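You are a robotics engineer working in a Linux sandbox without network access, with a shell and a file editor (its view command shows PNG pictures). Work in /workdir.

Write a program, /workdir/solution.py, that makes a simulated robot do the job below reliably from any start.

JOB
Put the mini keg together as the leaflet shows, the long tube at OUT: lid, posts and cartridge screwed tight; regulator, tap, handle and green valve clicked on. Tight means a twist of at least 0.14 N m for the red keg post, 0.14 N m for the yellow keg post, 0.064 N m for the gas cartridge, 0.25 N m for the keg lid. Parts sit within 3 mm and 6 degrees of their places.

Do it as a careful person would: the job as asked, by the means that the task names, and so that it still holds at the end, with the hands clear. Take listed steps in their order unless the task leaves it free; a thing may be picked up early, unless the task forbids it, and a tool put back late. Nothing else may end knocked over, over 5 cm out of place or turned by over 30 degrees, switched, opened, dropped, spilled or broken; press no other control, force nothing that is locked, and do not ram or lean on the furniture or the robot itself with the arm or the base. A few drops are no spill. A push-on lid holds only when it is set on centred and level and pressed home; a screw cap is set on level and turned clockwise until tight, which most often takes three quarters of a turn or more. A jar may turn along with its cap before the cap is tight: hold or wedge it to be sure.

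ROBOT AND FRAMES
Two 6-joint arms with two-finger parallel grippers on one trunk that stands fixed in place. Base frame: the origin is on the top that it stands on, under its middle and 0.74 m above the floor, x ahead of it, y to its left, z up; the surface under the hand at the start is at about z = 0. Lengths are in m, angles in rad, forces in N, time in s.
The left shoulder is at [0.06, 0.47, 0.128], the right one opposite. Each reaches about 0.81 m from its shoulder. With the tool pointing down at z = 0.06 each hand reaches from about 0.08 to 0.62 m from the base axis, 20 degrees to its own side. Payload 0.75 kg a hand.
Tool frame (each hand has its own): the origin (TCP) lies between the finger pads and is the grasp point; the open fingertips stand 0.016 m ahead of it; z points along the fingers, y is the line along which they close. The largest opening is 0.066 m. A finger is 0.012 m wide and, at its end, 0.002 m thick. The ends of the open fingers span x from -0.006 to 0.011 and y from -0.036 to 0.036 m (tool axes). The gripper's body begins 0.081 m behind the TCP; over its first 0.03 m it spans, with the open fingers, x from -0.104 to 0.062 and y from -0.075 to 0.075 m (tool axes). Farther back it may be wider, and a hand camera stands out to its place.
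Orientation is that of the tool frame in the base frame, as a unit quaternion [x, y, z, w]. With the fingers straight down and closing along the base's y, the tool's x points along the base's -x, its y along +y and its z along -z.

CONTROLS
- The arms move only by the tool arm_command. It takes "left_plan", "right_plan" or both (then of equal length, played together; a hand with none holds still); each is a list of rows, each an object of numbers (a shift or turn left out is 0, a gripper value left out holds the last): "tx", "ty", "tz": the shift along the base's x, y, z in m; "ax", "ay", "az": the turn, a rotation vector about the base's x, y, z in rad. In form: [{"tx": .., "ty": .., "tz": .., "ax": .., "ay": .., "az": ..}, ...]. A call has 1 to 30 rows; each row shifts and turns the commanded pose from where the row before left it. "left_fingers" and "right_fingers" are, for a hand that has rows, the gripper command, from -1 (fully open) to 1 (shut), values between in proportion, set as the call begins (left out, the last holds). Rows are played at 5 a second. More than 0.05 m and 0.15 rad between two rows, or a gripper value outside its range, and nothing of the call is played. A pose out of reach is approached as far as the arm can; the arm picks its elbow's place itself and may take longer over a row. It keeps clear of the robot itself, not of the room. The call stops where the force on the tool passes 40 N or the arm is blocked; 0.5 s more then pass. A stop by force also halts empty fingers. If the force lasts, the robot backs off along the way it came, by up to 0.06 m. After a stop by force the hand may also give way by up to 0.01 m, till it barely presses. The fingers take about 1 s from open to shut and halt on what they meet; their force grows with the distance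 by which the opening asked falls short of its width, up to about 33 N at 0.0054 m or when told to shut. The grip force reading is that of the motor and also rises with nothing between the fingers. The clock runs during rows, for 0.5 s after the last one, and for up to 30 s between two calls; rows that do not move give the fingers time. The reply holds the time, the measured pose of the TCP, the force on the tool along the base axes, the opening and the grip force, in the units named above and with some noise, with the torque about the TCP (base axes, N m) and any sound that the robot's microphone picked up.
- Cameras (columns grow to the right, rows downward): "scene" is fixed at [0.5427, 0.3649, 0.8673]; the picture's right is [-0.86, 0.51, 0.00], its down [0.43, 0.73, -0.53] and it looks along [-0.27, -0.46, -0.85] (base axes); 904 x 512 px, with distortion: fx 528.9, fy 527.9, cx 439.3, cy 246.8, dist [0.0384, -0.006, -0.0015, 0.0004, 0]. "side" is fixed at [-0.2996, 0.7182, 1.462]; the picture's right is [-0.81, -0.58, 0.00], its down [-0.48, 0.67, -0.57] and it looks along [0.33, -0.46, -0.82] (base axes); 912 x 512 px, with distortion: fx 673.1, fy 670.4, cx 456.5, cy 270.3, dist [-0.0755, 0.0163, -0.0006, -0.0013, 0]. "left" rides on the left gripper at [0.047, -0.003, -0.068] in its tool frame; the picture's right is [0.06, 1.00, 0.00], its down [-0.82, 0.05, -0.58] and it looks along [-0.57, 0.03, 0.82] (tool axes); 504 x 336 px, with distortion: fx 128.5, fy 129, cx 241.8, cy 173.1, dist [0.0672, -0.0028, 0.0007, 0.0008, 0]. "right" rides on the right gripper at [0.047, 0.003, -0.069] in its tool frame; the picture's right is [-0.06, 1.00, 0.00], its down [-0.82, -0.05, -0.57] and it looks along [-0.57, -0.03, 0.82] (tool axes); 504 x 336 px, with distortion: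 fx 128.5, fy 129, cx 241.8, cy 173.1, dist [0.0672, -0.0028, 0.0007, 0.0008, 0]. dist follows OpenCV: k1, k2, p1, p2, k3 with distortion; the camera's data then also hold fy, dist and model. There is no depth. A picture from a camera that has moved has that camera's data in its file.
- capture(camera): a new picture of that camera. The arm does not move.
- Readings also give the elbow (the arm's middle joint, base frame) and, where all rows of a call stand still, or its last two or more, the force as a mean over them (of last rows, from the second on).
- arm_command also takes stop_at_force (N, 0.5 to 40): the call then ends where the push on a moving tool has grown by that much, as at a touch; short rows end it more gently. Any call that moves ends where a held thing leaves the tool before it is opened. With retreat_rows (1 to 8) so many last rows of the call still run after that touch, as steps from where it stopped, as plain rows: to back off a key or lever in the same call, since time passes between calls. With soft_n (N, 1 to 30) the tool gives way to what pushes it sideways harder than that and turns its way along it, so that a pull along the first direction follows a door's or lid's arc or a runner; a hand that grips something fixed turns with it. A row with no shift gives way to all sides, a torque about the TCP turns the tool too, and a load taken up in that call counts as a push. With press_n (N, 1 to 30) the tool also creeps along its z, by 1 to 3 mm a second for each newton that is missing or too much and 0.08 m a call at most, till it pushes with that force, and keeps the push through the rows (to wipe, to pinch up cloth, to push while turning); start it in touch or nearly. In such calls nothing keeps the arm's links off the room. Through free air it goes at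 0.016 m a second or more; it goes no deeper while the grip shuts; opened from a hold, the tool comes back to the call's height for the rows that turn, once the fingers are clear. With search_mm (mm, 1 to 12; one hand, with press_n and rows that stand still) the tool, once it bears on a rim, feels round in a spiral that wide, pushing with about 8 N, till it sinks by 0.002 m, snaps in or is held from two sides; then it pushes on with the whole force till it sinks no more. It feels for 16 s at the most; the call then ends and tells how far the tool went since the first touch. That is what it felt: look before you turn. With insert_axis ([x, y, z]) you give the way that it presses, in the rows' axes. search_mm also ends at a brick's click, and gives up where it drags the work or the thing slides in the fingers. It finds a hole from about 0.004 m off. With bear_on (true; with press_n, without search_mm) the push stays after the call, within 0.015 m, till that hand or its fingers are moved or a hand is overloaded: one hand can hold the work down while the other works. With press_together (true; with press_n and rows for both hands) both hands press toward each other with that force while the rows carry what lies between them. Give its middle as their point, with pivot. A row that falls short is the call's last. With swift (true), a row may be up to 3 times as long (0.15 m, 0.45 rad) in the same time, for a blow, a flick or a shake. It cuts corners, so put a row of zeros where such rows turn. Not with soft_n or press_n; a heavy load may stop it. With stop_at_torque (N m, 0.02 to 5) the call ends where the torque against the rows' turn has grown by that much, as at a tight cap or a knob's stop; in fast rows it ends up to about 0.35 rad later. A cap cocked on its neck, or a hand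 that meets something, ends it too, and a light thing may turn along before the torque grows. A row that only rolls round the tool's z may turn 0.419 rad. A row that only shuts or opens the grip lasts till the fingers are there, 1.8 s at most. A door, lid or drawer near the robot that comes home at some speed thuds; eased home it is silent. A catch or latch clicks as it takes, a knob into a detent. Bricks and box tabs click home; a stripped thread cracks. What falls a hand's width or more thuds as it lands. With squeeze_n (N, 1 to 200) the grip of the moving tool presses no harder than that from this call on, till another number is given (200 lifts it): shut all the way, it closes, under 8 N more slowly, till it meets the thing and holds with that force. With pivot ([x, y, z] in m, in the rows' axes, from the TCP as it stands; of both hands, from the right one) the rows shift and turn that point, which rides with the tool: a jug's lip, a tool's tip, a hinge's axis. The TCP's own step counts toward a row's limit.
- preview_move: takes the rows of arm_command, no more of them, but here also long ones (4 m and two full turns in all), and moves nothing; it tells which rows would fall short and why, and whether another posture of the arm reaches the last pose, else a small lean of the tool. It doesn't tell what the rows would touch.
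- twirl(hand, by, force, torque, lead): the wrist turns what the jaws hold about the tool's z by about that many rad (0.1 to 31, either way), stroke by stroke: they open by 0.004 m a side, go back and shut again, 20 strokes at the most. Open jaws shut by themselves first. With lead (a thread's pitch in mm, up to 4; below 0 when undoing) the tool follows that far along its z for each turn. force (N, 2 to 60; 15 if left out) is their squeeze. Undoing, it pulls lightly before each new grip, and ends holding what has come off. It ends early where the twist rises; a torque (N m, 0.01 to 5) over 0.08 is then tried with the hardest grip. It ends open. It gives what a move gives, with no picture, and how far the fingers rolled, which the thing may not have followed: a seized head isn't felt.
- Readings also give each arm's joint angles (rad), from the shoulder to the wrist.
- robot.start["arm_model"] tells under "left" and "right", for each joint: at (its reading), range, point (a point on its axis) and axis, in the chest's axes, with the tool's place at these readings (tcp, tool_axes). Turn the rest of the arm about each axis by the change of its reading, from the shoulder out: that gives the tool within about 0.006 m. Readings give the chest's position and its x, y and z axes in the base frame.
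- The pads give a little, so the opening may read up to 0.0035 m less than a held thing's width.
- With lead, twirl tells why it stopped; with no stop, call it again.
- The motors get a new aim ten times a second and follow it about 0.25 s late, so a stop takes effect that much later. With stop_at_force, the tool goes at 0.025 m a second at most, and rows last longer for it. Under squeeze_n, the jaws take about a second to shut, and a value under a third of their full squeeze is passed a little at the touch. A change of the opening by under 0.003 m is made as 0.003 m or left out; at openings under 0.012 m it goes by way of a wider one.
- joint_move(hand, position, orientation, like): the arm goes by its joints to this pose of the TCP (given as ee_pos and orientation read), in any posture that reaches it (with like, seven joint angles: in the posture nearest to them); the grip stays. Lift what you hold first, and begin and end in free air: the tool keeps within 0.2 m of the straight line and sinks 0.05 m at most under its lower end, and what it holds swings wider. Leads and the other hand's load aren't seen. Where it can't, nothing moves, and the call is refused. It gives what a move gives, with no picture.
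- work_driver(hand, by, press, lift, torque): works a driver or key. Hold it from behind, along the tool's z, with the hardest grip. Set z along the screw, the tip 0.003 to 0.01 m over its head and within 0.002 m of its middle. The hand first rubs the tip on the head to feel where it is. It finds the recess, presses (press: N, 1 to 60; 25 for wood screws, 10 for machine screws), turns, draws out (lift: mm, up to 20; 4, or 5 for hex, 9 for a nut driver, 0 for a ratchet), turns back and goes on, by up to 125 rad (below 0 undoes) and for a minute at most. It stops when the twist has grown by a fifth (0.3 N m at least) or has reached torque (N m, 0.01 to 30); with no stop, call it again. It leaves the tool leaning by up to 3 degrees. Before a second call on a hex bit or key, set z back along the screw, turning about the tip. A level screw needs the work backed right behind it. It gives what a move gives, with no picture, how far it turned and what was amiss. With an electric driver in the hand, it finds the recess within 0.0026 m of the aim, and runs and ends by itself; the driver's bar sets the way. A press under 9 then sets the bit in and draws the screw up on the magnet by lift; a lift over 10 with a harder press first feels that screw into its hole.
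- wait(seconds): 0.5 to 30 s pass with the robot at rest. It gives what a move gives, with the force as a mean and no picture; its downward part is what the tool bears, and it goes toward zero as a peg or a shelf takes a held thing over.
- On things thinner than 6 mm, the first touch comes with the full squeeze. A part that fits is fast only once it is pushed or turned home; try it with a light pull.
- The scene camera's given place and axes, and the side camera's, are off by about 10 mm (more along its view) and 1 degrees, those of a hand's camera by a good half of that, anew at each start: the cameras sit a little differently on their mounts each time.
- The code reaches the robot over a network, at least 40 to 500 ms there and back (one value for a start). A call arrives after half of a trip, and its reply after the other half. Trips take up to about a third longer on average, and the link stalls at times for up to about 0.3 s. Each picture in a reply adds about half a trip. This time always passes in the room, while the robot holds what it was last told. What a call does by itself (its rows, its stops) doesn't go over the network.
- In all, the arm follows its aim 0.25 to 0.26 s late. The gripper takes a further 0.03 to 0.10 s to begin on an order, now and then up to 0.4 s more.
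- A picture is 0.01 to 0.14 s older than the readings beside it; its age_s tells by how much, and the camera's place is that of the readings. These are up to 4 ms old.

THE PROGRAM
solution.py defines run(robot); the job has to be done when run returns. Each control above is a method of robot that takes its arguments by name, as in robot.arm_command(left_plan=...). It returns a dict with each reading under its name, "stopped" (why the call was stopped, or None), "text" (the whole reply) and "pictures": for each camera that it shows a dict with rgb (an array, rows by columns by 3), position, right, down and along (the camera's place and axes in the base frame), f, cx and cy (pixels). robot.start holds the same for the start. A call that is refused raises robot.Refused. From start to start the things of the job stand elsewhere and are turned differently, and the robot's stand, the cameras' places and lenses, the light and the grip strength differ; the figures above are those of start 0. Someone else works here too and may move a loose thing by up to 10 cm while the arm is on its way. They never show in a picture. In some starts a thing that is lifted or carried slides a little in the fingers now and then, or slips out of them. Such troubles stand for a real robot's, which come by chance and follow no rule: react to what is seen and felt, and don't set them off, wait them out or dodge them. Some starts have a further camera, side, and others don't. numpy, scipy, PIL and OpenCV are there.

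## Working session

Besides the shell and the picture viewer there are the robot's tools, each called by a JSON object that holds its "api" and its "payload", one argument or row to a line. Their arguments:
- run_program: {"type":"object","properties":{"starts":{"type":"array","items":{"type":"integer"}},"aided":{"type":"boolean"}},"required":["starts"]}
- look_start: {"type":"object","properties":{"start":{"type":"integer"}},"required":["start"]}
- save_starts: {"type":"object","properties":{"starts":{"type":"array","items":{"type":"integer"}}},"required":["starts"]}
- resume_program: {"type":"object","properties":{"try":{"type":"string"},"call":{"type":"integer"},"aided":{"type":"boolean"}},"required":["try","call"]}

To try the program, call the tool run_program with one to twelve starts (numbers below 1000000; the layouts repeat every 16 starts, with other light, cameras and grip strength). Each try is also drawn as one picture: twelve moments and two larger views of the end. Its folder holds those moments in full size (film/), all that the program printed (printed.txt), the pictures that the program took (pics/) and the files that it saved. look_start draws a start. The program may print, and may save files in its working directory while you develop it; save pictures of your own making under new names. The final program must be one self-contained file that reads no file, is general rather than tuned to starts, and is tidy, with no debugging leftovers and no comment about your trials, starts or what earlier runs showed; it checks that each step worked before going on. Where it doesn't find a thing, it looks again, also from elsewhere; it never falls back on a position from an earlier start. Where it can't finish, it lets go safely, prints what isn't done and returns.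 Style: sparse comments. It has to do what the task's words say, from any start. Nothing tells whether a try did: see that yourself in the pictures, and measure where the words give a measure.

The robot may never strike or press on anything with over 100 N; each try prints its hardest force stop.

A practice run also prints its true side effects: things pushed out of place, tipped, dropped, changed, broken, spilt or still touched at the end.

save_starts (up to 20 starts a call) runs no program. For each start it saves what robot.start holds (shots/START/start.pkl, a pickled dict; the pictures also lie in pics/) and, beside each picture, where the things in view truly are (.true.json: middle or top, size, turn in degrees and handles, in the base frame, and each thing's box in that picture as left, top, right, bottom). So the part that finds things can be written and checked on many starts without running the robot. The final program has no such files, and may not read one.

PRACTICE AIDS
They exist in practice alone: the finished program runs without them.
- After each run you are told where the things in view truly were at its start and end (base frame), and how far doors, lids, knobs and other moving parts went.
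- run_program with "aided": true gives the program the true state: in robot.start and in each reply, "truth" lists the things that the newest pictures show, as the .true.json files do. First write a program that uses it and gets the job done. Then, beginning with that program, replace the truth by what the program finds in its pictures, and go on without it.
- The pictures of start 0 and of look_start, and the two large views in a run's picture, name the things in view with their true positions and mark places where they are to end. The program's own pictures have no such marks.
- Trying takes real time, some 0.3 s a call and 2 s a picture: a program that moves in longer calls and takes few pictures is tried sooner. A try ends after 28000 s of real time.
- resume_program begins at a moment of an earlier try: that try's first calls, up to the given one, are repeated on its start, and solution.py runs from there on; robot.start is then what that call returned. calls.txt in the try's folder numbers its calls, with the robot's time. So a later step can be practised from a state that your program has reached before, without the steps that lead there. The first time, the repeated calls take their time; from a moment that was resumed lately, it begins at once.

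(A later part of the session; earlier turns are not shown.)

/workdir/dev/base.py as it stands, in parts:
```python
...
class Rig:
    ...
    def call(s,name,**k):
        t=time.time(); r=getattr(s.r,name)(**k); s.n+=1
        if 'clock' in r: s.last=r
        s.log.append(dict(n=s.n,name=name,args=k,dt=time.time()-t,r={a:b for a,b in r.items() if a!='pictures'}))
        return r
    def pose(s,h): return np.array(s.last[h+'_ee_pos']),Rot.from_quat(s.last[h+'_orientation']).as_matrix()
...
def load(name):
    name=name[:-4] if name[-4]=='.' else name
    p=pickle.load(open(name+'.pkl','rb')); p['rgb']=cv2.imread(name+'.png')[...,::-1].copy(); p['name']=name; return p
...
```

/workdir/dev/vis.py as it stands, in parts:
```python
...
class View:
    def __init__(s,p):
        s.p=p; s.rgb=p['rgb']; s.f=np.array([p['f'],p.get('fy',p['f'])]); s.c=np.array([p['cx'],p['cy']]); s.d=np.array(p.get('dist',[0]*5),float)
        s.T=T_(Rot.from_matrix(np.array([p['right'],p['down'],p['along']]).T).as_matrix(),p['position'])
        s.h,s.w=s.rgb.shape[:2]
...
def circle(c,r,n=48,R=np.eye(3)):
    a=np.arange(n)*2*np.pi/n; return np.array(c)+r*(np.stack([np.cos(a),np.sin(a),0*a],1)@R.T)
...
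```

```bash
mkdir -p /workdir/src && cd /workdir && cat > src/00_geometry.py <<'E'
"""Puts the mini keg together with two arms, guided by their hand cameras."""
import itertools

import cv2
import numpy as np

MM = 1e-3
DEG = np.pi / 180
UP = np.array([0., 0., 1.])
X, Y, Z = range(3)


class Trouble(Exception):
    """A step didn't work out."""


# ---------------------------------------------------------------- geometry

def norm(v):
    return np.linalg.norm(v, axis=-1)


def unit(v):
    return np.asarray(v, float) / (norm(v)[..., None] + 1e-12)


def wrap(angle):
    return (angle + np.pi) % (2 * np.pi) - np.pi


def turn(axis, angle):
    R = np.zeros(np.shape(angle) + (3, 3))
    i, j = (axis + 1) % 3, (axis + 2) % 3
    R[..., axis, axis] = 1
    R[..., i, i] = R[..., j, j] = np.cos(angle)
    R[..., j, i] = np.sin(angle)
    R[..., i, j] = -np.sin(angle)
    return R


def rotation(vector):
    return cv2.Rodrigues(np.array(vector, float))[0]


def rotvec(R):
    sine = np.array([R[2, 1] - R[1, 2], R[0, 2] - R[2, 0], R[1, 0] - R[0, 1]]) / 2
    cosine = (np.trace(R) - 1) / 2
    if cosine < -0.9:
        return cv2.Rodrigues(np.array(R))[0].ravel()
    return unit(sine) * np.arctan2(norm(sine), cosine)


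def angle_between(a, b):
    return np.arctan2(norm(np.cross(a, b)), np.sum(np.multiply(a, b), -1))


def frame(R=np.eye(3), p=(0., 0., 0.)):
    T = np.zeros(np.broadcast_shapes(np.shape(R)[:-2], np.shape(p)[:-1]) + (4, 4))
    T[..., :3, :3], T[..., :3, 3], T[..., 3, 3] = R, p, 1
    return T


def shift(x=0., y=0., z=0.):
    return frame(p=np.stack(np.broadcast_arrays(x, y, z), -1))


def spin(angle):
    return frame(turn(Z, angle))


def inverse(T):
    R = np.swapaxes(T[..., :3, :3], -1, -2)
    return frame(R, -(R @ T[..., :3, 3:])[..., 0])


def carry(T, points):
    """Points (n x 3, or a single one) taken through one frame or a stack of frames."""
    if np.ndim(points) == 1:
        return T[..., :3, :3] @ np.asarray(points, float) + T[..., :3, 3]
    offset = T[:3, 3] if T.ndim == 2 else T[..., None, :3, 3]
    return points @ np.swapaxes(T[..., :3, :3], -1, -2) + offset


def nudged(T, step, about):
    """T shifted by step[:3] and turned by step[3:] about a point, all in the outer axes."""
    R = rotation(step[3:])
    return frame(R, about + step[:3] - R @ about) @ T


def difference(A, B, about):
    """The step for which nudged(A, step, about) is B."""
    D = B @ inverse(A)
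    return np.r_[carry(D, about) - about, rotvec(D[:3, :3])]


def ring(radius, count, z=0.):
    a = np.arange(count) * 2 * np.pi / count
    return np.stack([radius * np.cos(a), radius * np.sin(a), np.full(count, z)], 1)


def grid(*axes):
    return np.stack(np.meshgrid(*axes, indexing='ij'), -1).reshape(-1, len(axes))


def span(reach, step):
    return np.arange(-round(reach / step), round(reach / step) + 1) * step
E
cat > src/10_vision.py <<'E'
# ---------------------------------------------------------------- pictures and edge models

class Picture:
    def __init__(self, data):
        self.rgb = data['rgb']
        self.size = np.array(self.rgb.shape[1::-1])
        self.focal = np.array([data['f'], data.get('fy', data['f'])])
        self.centre = np.array([data['cx'], data['cy']])
        self.dist = data.get('dist', np.zeros(5))
        u, _, v = np.linalg.svd(np.array([data['right'], data['down'], data['along']]).T)
        self.pose = frame(u @ v, data['position'])
        self.free = np.ones(self.rgb.shape[:2], np.uint8)
        self.cache = {}

    @property
    def eye(self):
        return self.pose[:3, 3]

    def pixels(self, Q):
        z = np.maximum(Q[..., 2], 1e-4)
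        x, y = np.clip(Q[..., 0] / z, -2.6, 2.6), np.clip(Q[..., 1] / z, -2.6, 2.6)
        k1, k2, p1, p2, k3 = self.dist
        r = x * x + y * y
        k = 1 + r * (k1 + r * (k2 + r * k3))
        u = x * k + 2 * p1 * x * y + p2 * (r + 2 * x * x)
        v = y * k + 2 * p2 * x * y + p1 * (r + 2 * y * y)
        return np.stack([u, v], -1) * self.focal + self.centre

    def project(self, P):
        return self.pixels((P - self.eye) @ self.pose[:3, :3])

    def rays(self, uv):
        Q = np.ones(np.shape(uv)[:-1] + (3,))
        Q[..., :2] = (uv - self.centre) / self.focal
        for _ in range(20):
            Q[..., :2] += 0.7 * (uv - self.pixels(Q)) / self.focal
        return unit(Q @ self.pose[:3, :3].T)

    def on_level(self, uv, z):
        d = self.rays(uv)
        return self.eye + d * ((z - self.eye[2]) / np.minimum(d[..., 2], -1e-3))[..., None]

    def shows(self, uv):
        inside = ((uv > 3) & (uv < self.size - 4)).all(-1)
        return inside & (sample(self.free, uv, cv2.INTER_NEAREST) > 0)

    def gradient(self):
        """Slopes along u (three channels) and v (three more) of brightness and colour."""
        if 'gradient' not in self.cache:
            r, g, b = cv2.split(cv2.GaussianBlur(self.rgb.astype(np.float32), (0, 0), 0.6))
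            F = cv2.merge([(r + g + b) / 120, (r - b) / 40, (2 * g - r - b) / 60])
            self.cache['gradient'] = cv2.Scharr(F, -1, 1, 0) / 32, cv2.Scharr(F, -1, 0, 1) / 32
        return self.cache['gradient']

    def slope(self, uv, normal, sign=0):
        """Strength of an edge across normal; with sign, only of one that brightens that way."""
        du, dv = (sample(g, uv) for g in self.gradient())
        across = du * normal[..., :1] + dv * normal[..., 1:]
        along = du * normal[..., 1:] - dv * normal[..., :1]
        strength = np.maximum(norm(across) - 0.7 * norm(along), 0)
        return strength * (sign * across[..., 0] >= 0)


def sample(image, uv, mode=cv2.INTER_LINEAR):
    flat = np.asarray(uv, np.float32).reshape(-1, 2)
    count = len(flat)
    flat = np.resize(flat, (count // 512 + 1, 512, 2))
    out = cv2.remap(image, flat, None, mode, borderMode=cv2.BORDER_REPLICATE)
    return out.reshape((-1,) + image.shape[2:])[:count].reshape(np.shape(uv)[:-1] + image.shape[2:])


class Lathe:
    """A body of revolution. Its profile (r, z in mm) runs up the outside and down any bore."""

    def __init__(self, profile, place=np.eye(4), soft=(), seen=True):
        self.v = np.array(profile, float) * MM
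        self.place, self.seen = place, seen
        self.sharp = [i for i in range(len(self.v)) if self.v[i, 0] > 0 and i not in soft]
        self.d = np.diff(self.v, axis=0)
        self.n = unit(self.d[:, ::-1] * [1, -1])
        self.middle = carry(place, [0, 0, self.v[:, 1].mean()])

    def outline(self, eye, step):
        """Points, with their tangents, on the rims and contours that face the eye."""
        c = carry(inverse(self.place), eye)
        rho, phi = np.hypot(c[0], c[1]), np.arctan2(c[1], c[0])
        limit = (self.n * self.v[:-1]).sum(1) - self.n[:, 1] * c[2]
        points, tangents = [np.zeros((0, 3))], [np.zeros((0, 3))]
        for i in self.sharp if self.seen else ():
            way = ring(1, int(np.clip(2 * np.pi * self.v[i, 0] / step, 8, 120)))
            a, b = max(i - 1, 0), min(i, len(self.n) - 1)
            fa, fb = (self.n[k, 0] * (way @ c) > limit[k] for k in (a, b))
            convex = self.n[a, 0] * self.n[b, 1] >= self.n[a, 1] * self.n[b, 0]
            way = way[fa | fb if convex else fa & fb]
            points.append(way * self.v[i, 0] + UP * self.v[i, 1])
            tangents.append(way[:, [1, 0, 2]] * [-1, 1, 0])
        for i in range(len(self.n)) if self.seen else ():
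            count = int(norm(self.d[i]) / step + 0.3)
            if not count or abs(limit[i]) >= self.n[i, 0] * rho:
                continue
            rz = self.v[i] + self.d[i] * (np.arange(count)[:, None] + 0.5) / count
            for a in phi + np.array([1, -1]) * np.arccos(limit[i] / (self.n[i, 0] * rho)):
                plane = np.array([[np.cos(a), np.sin(a), 0], UP])
                points.append(rz @ plane)
                tangents.append(np.tile(unit(self.d[i]) @ plane, (count, 1)))
        return carry(self.place, np.vstack(points)), np.vstack(tangents) @ self.place[:3, :3].T

    def hit(self, eye, rays):
        """How far each ray gets before it meets the body."""
        c, d = carry(inverse(self.place), eye), rays @ self.place[:3, :3]
        (r0, z0), (dr, dz) = self.v[:-1].T, self.d.T
        flat = np.abs(dz) < 1e-7
        k = np.where(flat, 0, dr / np.where(flat, 1, dz))
        dd, cd, cc = (d[:, :2] ** 2).sum(1)[:, None], (d[:, :2] @ c[:2])[:, None], c[:2] @ c[:2]
        e, g = r0 + k * (c[2] - z0), k * d[:, 2:]
        with np.errstate(all='ignore'):
            t = (z0 - c[2]) / d[:, 2:]
            u = (np.sqrt(cc + 2 * t * cd + t * t * dd) - r0) / dr
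            best = np.where(flat & (t > 0) & (u >= 0) & (u <= 1), t, np.inf)
            A, B = dd - g * g, cd - e * g
            root = np.sqrt(B * B - A * (cc - e * e))
            for t in ((-B - root) / A, (-B + root) / A):
                u = (c[2] + t * d[:, 2:] - z0) / dz
                best = np.where(~flat & (t > 0) & (u >= 0) & (u <= 1) & (t < best), t, best)
        return best.min(1)


class Lines:
    """Straight edges between corners (mm); they hide nothing."""

    def __init__(self, corners, closed=True):
        self.v = np.array(list(corners) + list(corners[:1] if closed else []), float) * MM
        self.middle = self.v.mean(0)

    def outline(self, eye, step):
        points, tangents = [], []
        for a, b in zip(self.v, self.v[1:]):
            count = int(np.clip(norm(b - a) / step, 2, 40))
            points.append(a + (b - a) * np.arange(1, count + 1)[:, None] / (count + 1))
            tangents.append(np.tile(unit(b - a), (count, 1)))
        return np.vstack(points), np.vstack(tangents)

    def hit(self, eye, rays):
        return np.full(len(rays), np.inf)


def hidden(eye, points, blockers):
    """Which points lie behind one of the (bodies, pose) pairs."""
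    out = np.zeros(len(points), bool)
    for bodies, T in blockers:
        back = inverse(T)
        origin = carry(back, eye)
        way = carry(back, points) - origin
        for body in bodies:
            out |= body.hit(origin, unit(way)) < norm(way) - 0.6 * MM
    return out


def edge_points(picture, bodies, T, blockers=(), spacing=2.5):
    """The edges of bodies at pose T that the picture can show: points and tangents."""
    eye = carry(inverse(T), picture.eye)
    found = [b.outline(eye, spacing * max(norm(eye - b.middle), 0.03) / picture.focal[0])
             for b in bodies]
    P = carry(T, np.vstack([p for p, _ in found]))
    t = np.vstack([t for _, t in found]) @ T[:3, :3].T
    keep = picture.shows(picture.project(P))
    P, t = P[keep], t[keep]
    keep = ~hidden(picture.eye, P, [(bodies, T), *blockers])
    return P[keep], t[keep]


def edge_normals(picture, P, t):
    uv = picture.project(P)
    way = unit(picture.project(P + 1e-4 * t) - uv)
    return uv, way[..., ::-1] * [-1, 1]


def nearest_edges(picture, uv, normal, reach, sign=0):
    """For each point, the offset in pixels to the likeliest edge along its normal, and its strength."""
    s = span(reach + 0.5, 0.5)
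    g = picture.slope(uv[:, None] + s[:, None] * normal[:, None], normal[:, None], sign)
    left, mid, right = g[:, :-2], g[:, 1:-1], g[:, 2:]
    peaks = np.where((mid >= left) & (mid > right), mid, 0)
    k = (np.sqrt(peaks) * np.exp(-(s[1:-1] / reach) ** 2)).argmax(1)
    at = np.arange(len(k)), k
    bend = np.minimum(left[at] - 2 * mid[at] + right[at], -1e-9)
    return s[k + 1] + 0.5 * np.clip(0.5 * (left[at] - right[at]) / bend, -0.5, 0.5), peaks[at]


class Match:
    """Model edges set against those of one picture, as a linear problem in the model's pose."""

    def __init__(self, picture, P, t, about, reach, sign=0):
        self.uv, normal = edge_normals(picture, P, t)
        self.offset, strength = nearest_edges(picture, self.uv, normal, reach, sign)
        self.trust = np.clip(strength / 0.2, 0, 1) ** 2
        self.reach = reach
        pull = np.stack([((picture.project(P + 1e-5 * e) - self.uv) * normal).sum(1) / 1e-5
                         for e in np.eye(3)], 1)
        self.J = np.hstack([pull, np.cross(P - about, pull)])

    def equations(self, step, slack):
        """Normal equations; slack is how far the camera may be off its place (m, rad)."""
        miss = self.offset - self.J @ step
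        weight = self.trust / (1 + (miss / (0.3 * self.reach)) ** 2)
        H, b = self.J.T @ (self.J * weight[:, None]), self.J.T @ (weight * self.offset)
        ease = np.linalg.inv(np.eye(6) + H * np.repeat(slack, 3) ** 2)
        return ease @ H, ease @ b

    def support(self, step):
        return self.trust * np.exp(-((self.offset - self.J @ step) / 0.8) ** 2)


class Fit:
    """A pose fitted to edges in one or more pictures.

    edges(picture, T) gives the model's edge points; doubt (6 deviations along axes) is how far
    the pose may stray from T while it turns about the model's point pivot."""

    def __init__(self, pictures, edges, T, pivot, doubt, reaches=(4, 3, 2, 1.5), axes=np.eye(3),
                 slack=(0.15 * MM, 0.002), sign=0):
        basis = np.kron(np.eye(2), axes)
        prior = basis @ np.diag(1 / np.square(doubt)) @ basis.T
        self.pose = T
        for reach in reaches:
            about = carry(self.pose, pivot)
            matches = [Match(p, *edges(p, self.pose), about, reach, sign) for p in pictures]
            home, step = difference(self.pose, T, about), np.zeros(6)
            for _ in range(5):
                self.H, b = (sum(e) for e in zip(*(m.equations(step, slack) for m in matches)))
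                step = np.linalg.solve(self.H + prior, b + prior @ home)
            self.pose = nudged(self.pose, step, about)
        self.about = carry(self.pose, pivot)
        self.alone = nudged(self.pose, np.linalg.solve(self.H + prior / 100, b - self.H @ step),
                            self.about)
        self.spread = np.sqrt(np.diag(np.linalg.inv(self.H + prior)))
        support = np.concatenate([m.support(step) for m in matches])
        self.count = len(support)
        self.score = support.sum() / (self.count + 5)
E
cat > dev/lib.py <<'E'
"""loads the concatenated sources as this module's namespace, plus drawing helpers"""
import os
os.environ.setdefault('OPENBLAS_NUM_THREADS','1')
import glob, pickle, json, time, sys
for _f in sorted(glob.glob('/workdir/src/*.py')): exec(compile(open(_f).read(),_f,'exec'))
np.set_printoptions(precision=4, suppress=True, linewidth=170)
def montage(ims,cols,out='/workdir/tmp/a.png'):
    h=max(i.shape[0] for i in ims); w=max(i.shape[1] for i in ims)
    M=np.zeros((h*((len(ims)+cols-1)//cols),w*cols,3),np.uint8)
    for k,i in enumerate(ims): M[k//cols*h:k//cols*h+i.shape[0],k%cols*w:k%cols*w+i.shape[1]]=i
    cv2.imwrite(out,M[...,::-1])
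def draw(p,uvs=(),size=400,box=None,text='',gamma=1,pad=8,rgb=None):
    """box: (x0,y0,x1,y1), 'auto' (round the first point set) or None (whole)"""
    rgb=p.rgb if rgb is None else rgb
    if isinstance(box,str):
        if len(uvs[0]): lo,hi=uvs[0].min(0),uvs[0].max(0); r=(hi-lo).max()/2+pad; c=(lo+hi)/2; box=np.r_[c-r,c+r]
        else: box=None
    if box is None: box=(0,0,rgb.shape[1],rgb.shape[0])
    s=size/(box[2]-box[0]); A=np.array([[s,0,-box[0]*s],[0,s,-box[1]*s]],float)
    im=cv2.warpAffine(rgb,A,(size,int((box[3]-box[1])*s+.5)),flags=cv2.INTER_CUBIC)
    if gamma!=1: im=(255*(im/255.)**gamma).astype(np.uint8)
    for uv,col in zip(uvs,[(0,255,0),(255,0,255),(0,255,255),(0,0,255),(255,255,0)]*9):
        for u in np.reshape(uv,(-1,2)): cv2.circle(im,tuple(np.round(np.clip((u-box[:2])*s,-999,9999)*16).astype(int)),13,col,-1,cv2.LINE_AA,4)
    if text: cv2.putText(im,text,(3,13),0,.45,(0,0,0),3); cv2.putText(im,text,(3,13),0,.45,(255,255,255),1)
    return im
def oldpic(f):
    d=pickle.load(open(f[:-4]+'.pkl','rb')); d['rgb']=cv2.imread(f)[...,::-1].copy(); p=Picture(d); p.state=d['state']; p.truth=d['truth']; return p
E
cat > tmp/fing.py <<'E'
import sys; sys.path.insert(0,'dev')
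from lib import *
def nominal(h):
    p,r,d={'left':([.047,-.003,-.068],[.06,1,0],[-.82,.05,-.58]),'right':([.047,.003,-.068],[-.06,1,0],[-.82,-.05,-.57])}[h]
    u,_,v=np.linalg.svd(np.array([r,d,np.cross(r,d)]).T); return frame(u@v,p)
cams=[]
for i in range(16):
    s=pickle.load(open(f'shots/{i}/start.pkl','rb'))
    for h in ('left','right'):
        p=Picture(s['pictures'][h]); p.opening=s[h+'_opening']; cams.append((h,[p]))
for h in ('left','right'):
    ps=[oldpic(f) for f in sorted(glob.glob(f'runs/007_start8/my/*{h}_fing.png'))[:5]]
    for p in ps: p.opening=p.state[h+'_opening']
    cams.append((h,ps))
# segments of the +y finger, each walked so that the picture brightens to one side
S=np.array([[[-3.5,1,16],[5,1.2,16]],[[5,1.2,16],[17.4,23.5,-38]],[[-29,7.7,-52],[-3.5,1,16]],[[16.5,7.8,-52],[7.9,7,-43.4]],[[-21.8,8.6,-72],[-21.8,8.6,-60]]],float)
N=[5,14,16,4,4]
def pts(S,op):
    P=np.vstack([a+(b-a)*np.linspace(.12,.88,n)[:,None] for (a,b),n in zip(S,N)])*MM+[0,op/2,0]; t=np.vstack([np.tile(unit(b-a),(n,1)) for (a,b),n in zip(S,N)])
    return np.vstack([P,P*[1,-1,1]]),np.vstack([t,t*[-1,1,-1]])
def edges(p,T):
    P,t=pts(S,p.opening); P=carry(T,P); t=t@T[:3,:3].T; ok=p.shows(p.project(P)); p.ok=ok; return P[ok],t[ok]
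Ts=[]
for h,ps in cams:
    for p in ps: p.pose=nominal(h)
    p=ps[0]; P,t=pts(S,p.opening); D=grid(span(9,1.5),span(9,1.5),span(18,1.5))*MM@p.pose[:3,:3].T
    uv,n=edge_normals(p,P[None]+D[:,None],t); sc=(np.minimum(p.slope(uv,n,-1),.4)*p.shows(uv)).mean(1)
    f=Fit(ps,edges,frame(p=D[sc.argmax()]),np.zeros(3),[.005]*3+[.015]*3,(5,4,3,2,1.5),slack=(0,0),sign=-1); Ts.append(f.pose)
for it,reach in enumerate((4,3,2,2,1.5,1.5)):
    nS=S.size; H=np.zeros((nS+6*len(cams),)*2); b=np.zeros(len(H)); R=[]
    for c,((h,ps),T) in enumerate(zip(cams,Ts)):
        for p in ps:
            P,t=edges(p,T); m=Match(p,P,t,T[:3,3],reach,-1); J=np.zeros((len(P),len(H))); J[:,nS+6*c:nS+6*c+6]=m.J
            for k in range(nS):
                S2=S.copy(); S2.flat[k]+=1; J[:,k]=((carry(T,pts(S2,p.opening)[0])[p.ok]-P)*m.J[:,:3]).sum(1)
            w=m.trust/(1+(m.offset/(.3*reach))**2); H+=J.T@(J*w[:,None]); b+=J.T@(w*m.offset); R+=list(m.offset)
        W=1/np.array([.01]*3+[.012]*3)**2*.1; k=np.arange(nS+6*c,nS+6*c+6); H[k,k]+=W; b[k]+=W*difference(T,np.eye(4),T[:3,3])
    H[np.arange(nS),np.arange(nS)]+=1
    for k in (2,5): H[k,k]+=100; b[k]+=100*(16-S.flat[k])
    x=np.linalg.solve(H,b); S=S+x[:nS].reshape(S.shape); Ts=[nudged(T,x[nS+6*c:nS+6*c+6],T[:3,3]) for c,T in enumerate(Ts)]
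    print(np.median(np.abs(R)))
print(S.round(2).tolist())
E=np.array([np.r_[(inverse(T)@nominal(h))[:3,3]-nominal(h)[:3,3],rotvec(T[:3,:3].T)] for (h,_),T in zip(cams,Ts)])*1e3
print(E.round(1)[[16,17,32,33,0,1,2,3]]); print(E.mean(0),E.std(0),E[::2].mean(0),E[1::2].mean(0))
montage([draw(cams[c][1][k],[cams[c][1][k].project(edges(cams[c][1][k],Ts[c])[0])],600,(120,130,380,310),gamma=.6) for c,k in ((0,0),(3,0),(9,0),(33,0),(33,2),(33,4))],3)
E
python tmp/fing.py
```

```text
0.3692042593790841
0.11464876370164906
0.09627709068601335
0.09858618218852597
0.1021722202553083
0.10651331471813379
[[[-3.48, 0.21, 16.0], [5.03, 0.22, 16.0]], [[6.04, 1.46, 16.34], [16.65, 25.0, -37.54]], [[-28.59, 6.92, -52.23], [-3.73, 0.2, 16.01]], [[16.15, 7.22, -52.42], [7.89, 6.05, -43.53]], [[-21.78, 8.04, -72.0], [-21.37, 7.86, -60.0]]]
[[ -1.6   6.1  -2.8   4.7   9.8   3.8]
 [  0.6  -0.2  -7.4   3.5  -1.5  -0.8]
 [ -1.6   6.   -2.9   3.   10.    3.2]
 [  0.7  -0.   -7.4   4.   -2.1   0.4]
 [ -1.9  -1.8   2.2  -7.3   8.3  -1.7]
 [ -0.3   0.2 -11.    0.4  -4.3  -9.3]
 [ -6.4   3.2   5.2  -2.6  10.1   6.8]
 [ -6.1   1.9   8.4  -1.5  -6.2  11. ]]
[-2.913   0.5871 -0.4194 -0.7569  0.1914  0.039 ] [4.0099 2.9323 5.7236 5.878  7.5286 6.2402] [-2.3055  0.5581 -1.3939 -0.1432  4.9104 -0.4366] [-3.5206  0.6162  0.555  -1.3706 -4.5276  0.5146]
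```

View /workdir/tmp/a.png

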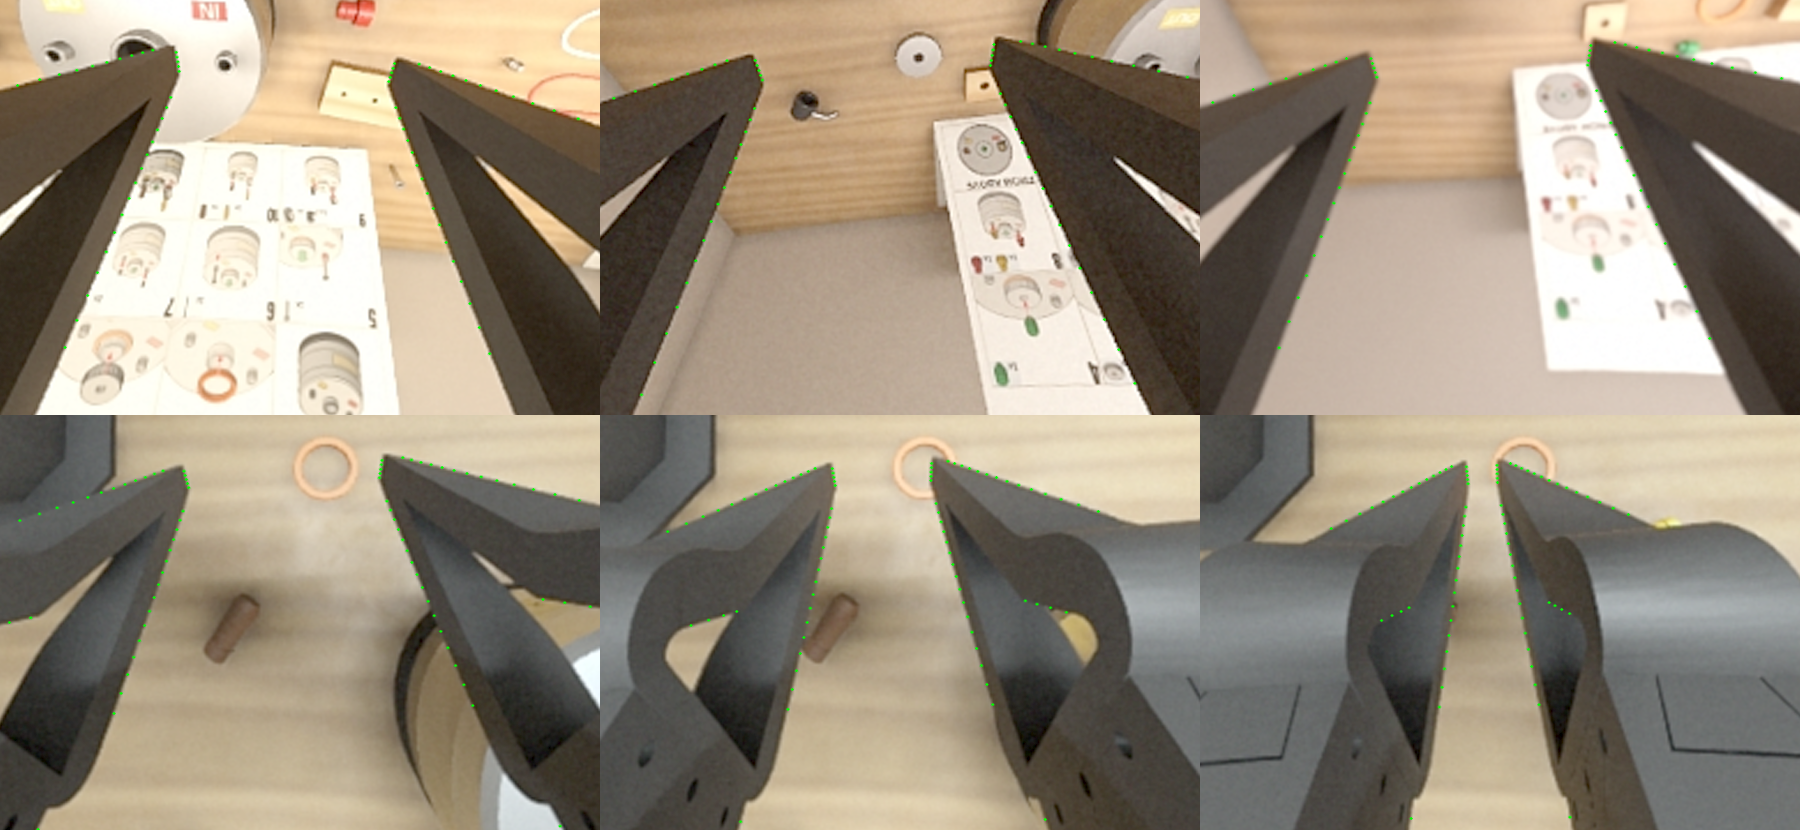

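```bash
cd /workdir && cat > src/20_hand.py <<'E'
# ---------------------------------------------------------------- the robot's shape

UPPER_ARM, FOREARM, HAND = np.array([0.05955, 0., 0.3]), 0.3, 0.1997
TOOL = np.array([[0., 0., 1.], [0., 1., 0.], [-1., 0., 0.]])
JOINT_LOW = np.array([-1.2, -1.3, 0.42, -2.9, 0.28, -2.93])
JOINT_HIGH = np.array([1.2, 1.1, 2.75, 2.9, 2.05, 2.93])
WIDE = 0.066
TIP = np.array([3., 0., 16.]) * MM

# One finger in tool axes (mm), y counted from its own tip: edges in sight, then cross-sections
# (z, least and most x, least and most y).
FINGER_EDGES = [((-1.28, 0.21, 16.), (7.23, 0.22, 16.), 5),
                ((8.24, 1.46, 16.34), (18.85, 25., -37.54), 14),
                ((-26.39, 6.92, -52.23), (-1.53, 0.2, 16.01), 16),
                ((18.35, 7.22, -52.42), (10.09, 6.05, -43.53), 4),
                ((-19.58, 8.04, -72.), (-19.17, 7.86, -60.), 4)]
FINGER_CUTS = np.array([(16, -1.5, 8, 0.2, 2), (-37.5, -21, 19, 5.4, 25), (-43, -23, 24.5, 6, 27),
                        (-52, -27, 24.5, 7, 28), (-58, -24, 22, 7.5, 28), (-81, -20, 18.5, 8, 28)])
# Balls (x, y, z, radius in mm) that cover the rail, the motor and both camera housings.
BODY_BALLS = np.array(
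    [(0, y, -95, 18) for y in range(-60, 61, 20)] + [(0, 0, z, 36) for z in (-125, -160, -195)]
    + [(50, 0, -76, 15), (46, 0, -94, 13), (28, 0, -104, 14), (-45, 0, -135, 20)]
    + [(x, y, z, 18) for x, z in ((-74, -102), (-92, -104), (-92, -128)) for y in (-10, 10)]) * MM


def finger_corners(heights):
    z = np.array(heights, float)
    x0, x1, y0, y1 = (np.interp(-z, -FINGER_CUTS[:, 0], c) for c in FINGER_CUTS.T[1:])
    return np.vstack([np.stack([x, y, z], 1) for x in (x0, (x0 + x1) / 2, x1) for y in (y0, y1)]) * MM


def both_fingers(points, opening):
    one = points + [0, opening / 2, 0]
    return np.vstack([one, one * [1, -1, 1]])


def hand_balls(opening):
    points = both_fingers(finger_corners((16, 10, 2, -8, -20, -37, -52, -70)), opening)
    return np.vstack([np.c_[points, np.zeros(len(points))], BODY_BALLS])


def finger_edges(opening):
    P = np.vstack([np.linspace(a, b, n + 2)[1:-1] for a, b, n in FINGER_EDGES]) * MM
    t = np.vstack([np.tile(unit(np.subtract(b, a)), (n, 1)) for a, b, n in FINGER_EDGES])
    return both_fingers(P, opening), np.vstack([t, t * [-1, 1, -1]])


def mask_fingers(picture, tool, opening):
    picture.free[:] = 1
    for heights in (np.linspace(16, -52, 18), np.linspace(-37, -72, 12)):
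        for points in np.split(both_fingers(finger_corners(heights), opening), 2):
            uv = picture.project(carry(tool, points)).round().astype(np.int32)
            cv2.fillConvexPoly(picture.free, cv2.convexHull(uv), 0)
    picture.free = cv2.erode(picture.free, np.ones((5, 5), np.uint8))


def find_mount(picture, mount, opening):
    """Where the camera truly sits on the hand, from where it sees the fingers."""
    P, t = finger_edges(opening)

    def edges(picture, T):
        keep = picture.shows(picture.project(carry(T, P)))
        return carry(T, P[keep]), t[keep] @ T[:3, :3].T

    picture.pose = mount
    steps = grid(span(12, 2), span(12, 2), span(20, 2)) * MM @ mount[:3, :3].T
    uv, normal = edge_normals(picture, P + steps[:, None], t)
    score = (np.minimum(picture.slope(uv, normal, -1), 0.4) * picture.shows(uv)).mean(1)
    fits = [Fit([picture], edges, frame(p=step), TIP, np.repeat([5 * MM, 0.015], 3),
                (6, 4, 3, 2, 1.5), slack=(0, 0), sign=-1) for step in steps[np.argsort(-score)[:3]]]
    best = max(fits, key=lambda fit: fit.score)
    return inverse(best.pose) @ mount, best.score


def chain(q):
    """Tool frame, elbow and wrist, seen from the shoulder."""
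    upper = turn(Z, q[..., 0]) @ turn(Y, q[..., 1])
    fore = upper @ turn(Y, q[..., 2] - np.pi / 2)
    hand = fore @ turn(X, q[..., 3]) @ turn(Y, q[..., 4]) @ turn(X, q[..., 5])
    elbow = upper @ UPPER_ARM
    wrist = elbow + fore[..., 0] * FOREARM
    return frame(hand @ TOOL, wrist + hand[..., 0] * HAND), elbow, wrist


def unchain(T):
    """Joint angles for tool frames seen from the shoulder; nan where out of reach."""
    w = T[..., :3, 3] - T[..., :3, 2] * HAND
    upper, bend, d = norm(UPPER_ARM), np.arctan2(UPPER_ARM[0], UPPER_ARM[2]), norm(w)
    with np.errstate(invalid='ignore'):
        lift = np.arccos((upper ** 2 + d * d - FOREARM ** 2) / (2 * upper * d))
        fold = np.arccos((upper ** 2 + FOREARM ** 2 - d * d) / (2 * upper * FOREARM))
    waist = np.arctan2(w[..., 1], w[..., 0])
    shoulder = np.arctan2(norm(w[..., :2]), w[..., 2]) - lift - bend
    elbow = np.pi - fold + bend
    fore = turn(Z, waist) @ turn(Y, shoulder + elbow - np.pi / 2)
    M = np.swapaxes(fore, -1, -2) @ T[..., :3, :3] @ TOOL.T
    return np.stack([waist, shoulder, elbow, np.arctan2(M[..., 1, 0], -M[..., 2, 0]),
                     np.arccos(np.clip(M[..., 0, 0], -1, 1)),
                     np.arctan2(M[..., 0, 1], M[..., 0, 2])], -1)


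def jacobian(q, point=np.zeros(3)):
    """How a point of the tool shifts, and how the tool turns, with each joint."""
    T, *moved = chain(q + np.vstack([np.zeros(6), 1e-5 * np.eye(6)]))[0]
    return np.array([difference(T, M, carry(T, point)) for M in moved]).T / 1e-5


def weight_moments(q):
    """The arm's own weight as a moment on the shoulder and on the elbow (N m)."""
    T, elbow, wrist = chain(q)
    out = turn(Z, q[..., 0])[..., 0]
    e, w, z = ((v * out).sum(-1) for v in (elbow, wrist, T[..., :3, 2]))
    on_elbow = 14.4 * (w - e) + 0.67 * z
    return np.stack([on_elbow + 25.2 * e, on_elbow], -1)


def tool_frame(point, heading, tilt=0.):
    """The tool at a point with its camera's side facing heading; tilt leans the hand that way."""
    return frame(turn(Z, heading) @ turn(Y, tilt) @ np.diag([1., -1., -1.]), point)
E
cat > tmp/b.py <<'E'
import sys; sys.path.insert(0,'dev')
from lib import *
ims=[]
for i in range(16):
    s=pickle.load(open(f'shots/{i}/start.pkl','rb'))
    for h in ('left','right'):
        m=s['arm_model'][h]; q=np.array(m['at'])[[0,1,3,4,5,6]]*([1]*6 if h=='right' else [-1,1,1,-1,1,-1])
        sh=np.array(m['point'][1])+s['chest position']; T=frame(p=sh)@chain(q)[0]
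        p=Picture(s['pictures'][h]); X0=inverse(T)@p.pose; t=time.time(); Xm,sc=find_mount(p,X0,s[h+'_opening']); t=time.time()-t
        if i<6: print(i,h,sh,(T[:3,3]-s[h+'_ee_pos'])*1e3,X0[:3,3]*1e3,(Xm[:3,3]*1e3).round(1),round(sc,2),round(t,2),weight_moments(q),np.abs(unchain(chain(q)[0])-q).max().round(6))
        else: print(round(sc,2),end=' ')
        if i<2: p.pose=Xm; mask_fingers(p,np.eye(4),s[h+'_opening']); ims.append(draw(p,size=504,rgb=np.where(p.free[...,None]>0,p.rgb,p.rgb//2+np.uint8([0,0,100]))))
for k in (2,4):
    p=oldpic(sorted(glob.glob(f'runs/007_start8/my/*right_fing.png'))[k]); o=p.state['right_opening']; Xm,sc=find_mount(p,X0,o); p.pose=Xm; mask_fingers(p,np.eye(4),o); ims.append(draw(p,size=504,rgb=np.where(p.free[...,None]>0,p.rgb,p.rgb//2+np.uint8([0,0,100]))))
montage(ims,3)
E
python tmp/b.py
```

```text
0 left [0.06   0.4702 0.1279] [-0.1075  0.0569 -0.0328] [ 47.4135  -2.191  -68.8096] [ 47.4  -4.7 -65.8] 0.87 0.1 [9.3332 4.1214] 0.0
0 right [ 0.06   -0.4698  0.1279] [-0.074   0.0615  0.0361] [ 47.966    2.8988 -67.7353] [ 48.9   3.3 -78.9] 0.88 0.1 [4.9091 4.2873] 0.0
1 left [0.0602 0.4701 0.1281] [ 0.0813 -0.0197  0.0977] [ 47.7312  -2.3337 -68.5487] [ 42.8   0.2 -62.7] 0.83 0.09 [5.3217 4.2854] 0.0
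1 right [ 0.0602 -0.4699  0.1281] [0.0793 0.1419 0.0072] [ 48.3979   2.9646 -67.5527] [ 43.1   5.  -59.7] 0.85 0.09 [3.2009 4.2753] 0.0
2 left [0.0602 0.4702 0.1279] [-0.0549  0.2286 -0.0342] [ 47.7105  -2.43   -68.5724] [ 47.2  -3.  -70.3] 0.82 0.09 [10.0605  3.8834] 0.0
2 right [ 0.0602 -0.4698  0.1279] [ 0.1113  0.3072 -0.078 ] [ 48.0845   2.7967 -67.8587] [ 52.   -0.5 -77.9] 0.88 0.09 [3.9034 4.1136] 0.0
3 left [0.06   0.4699 0.1281] [ 0.2625 -0.1785  0.0414] [ 46.2844  -1.8292 -68.845 ] [ 50.6  -1.  -75. ] 0.86 0.1 [3.0122 4.1225] 0.0
3 right [ 0.06   -0.4701  0.1281] [-0.2365 -0.2047  0.2066] [ 46.9429   4.0707 -67.2706] [ 50.3   5.7 -70.3] 0.87 0.1 [3.8974 4.1171] 0.0
4 left [0.06  0.47  0.128] [-0.0519  0.0675 -0.0756] [ 46.702   -1.9101 -69.0791] [ 41.8  -0.9 -67.3] 0.89 0.1 [5.3821 4.2167] 0.0
4 right [ 0.06  -0.47   0.128] [-0.2371  0.0087  0.1644] [ 48.0869   3.7347 -67.1986] [ 45.4   3.2 -66.6] 0.87 0.09 [4.3674 4.2117] 0.0
5 left [0.06   0.4699 0.128 ] [-0.3682 -0.219  -0.032 ] [ 47.1725  -1.6385 -68.8223] [ 43.1   0.3 -63.9] 0.88 0.09 [9.5502 4.0701] 0.0
5 right [ 0.06   -0.4701  0.128 ] [-0.2015 -0.1935  0.2573] [ 47.9052   3.5983 -67.3678] [ 50.3   6.6 -68.2] 0.9 0.09 [5.3386 4.2476] 0.0
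0.85 0.89 0.86 0.9 0.85 0.91 0.9 0.88 0.81 0.89 0.89 0.9 0.9 0.89 0.88 0.89 0.85 0.89 0.89 0.91 
```

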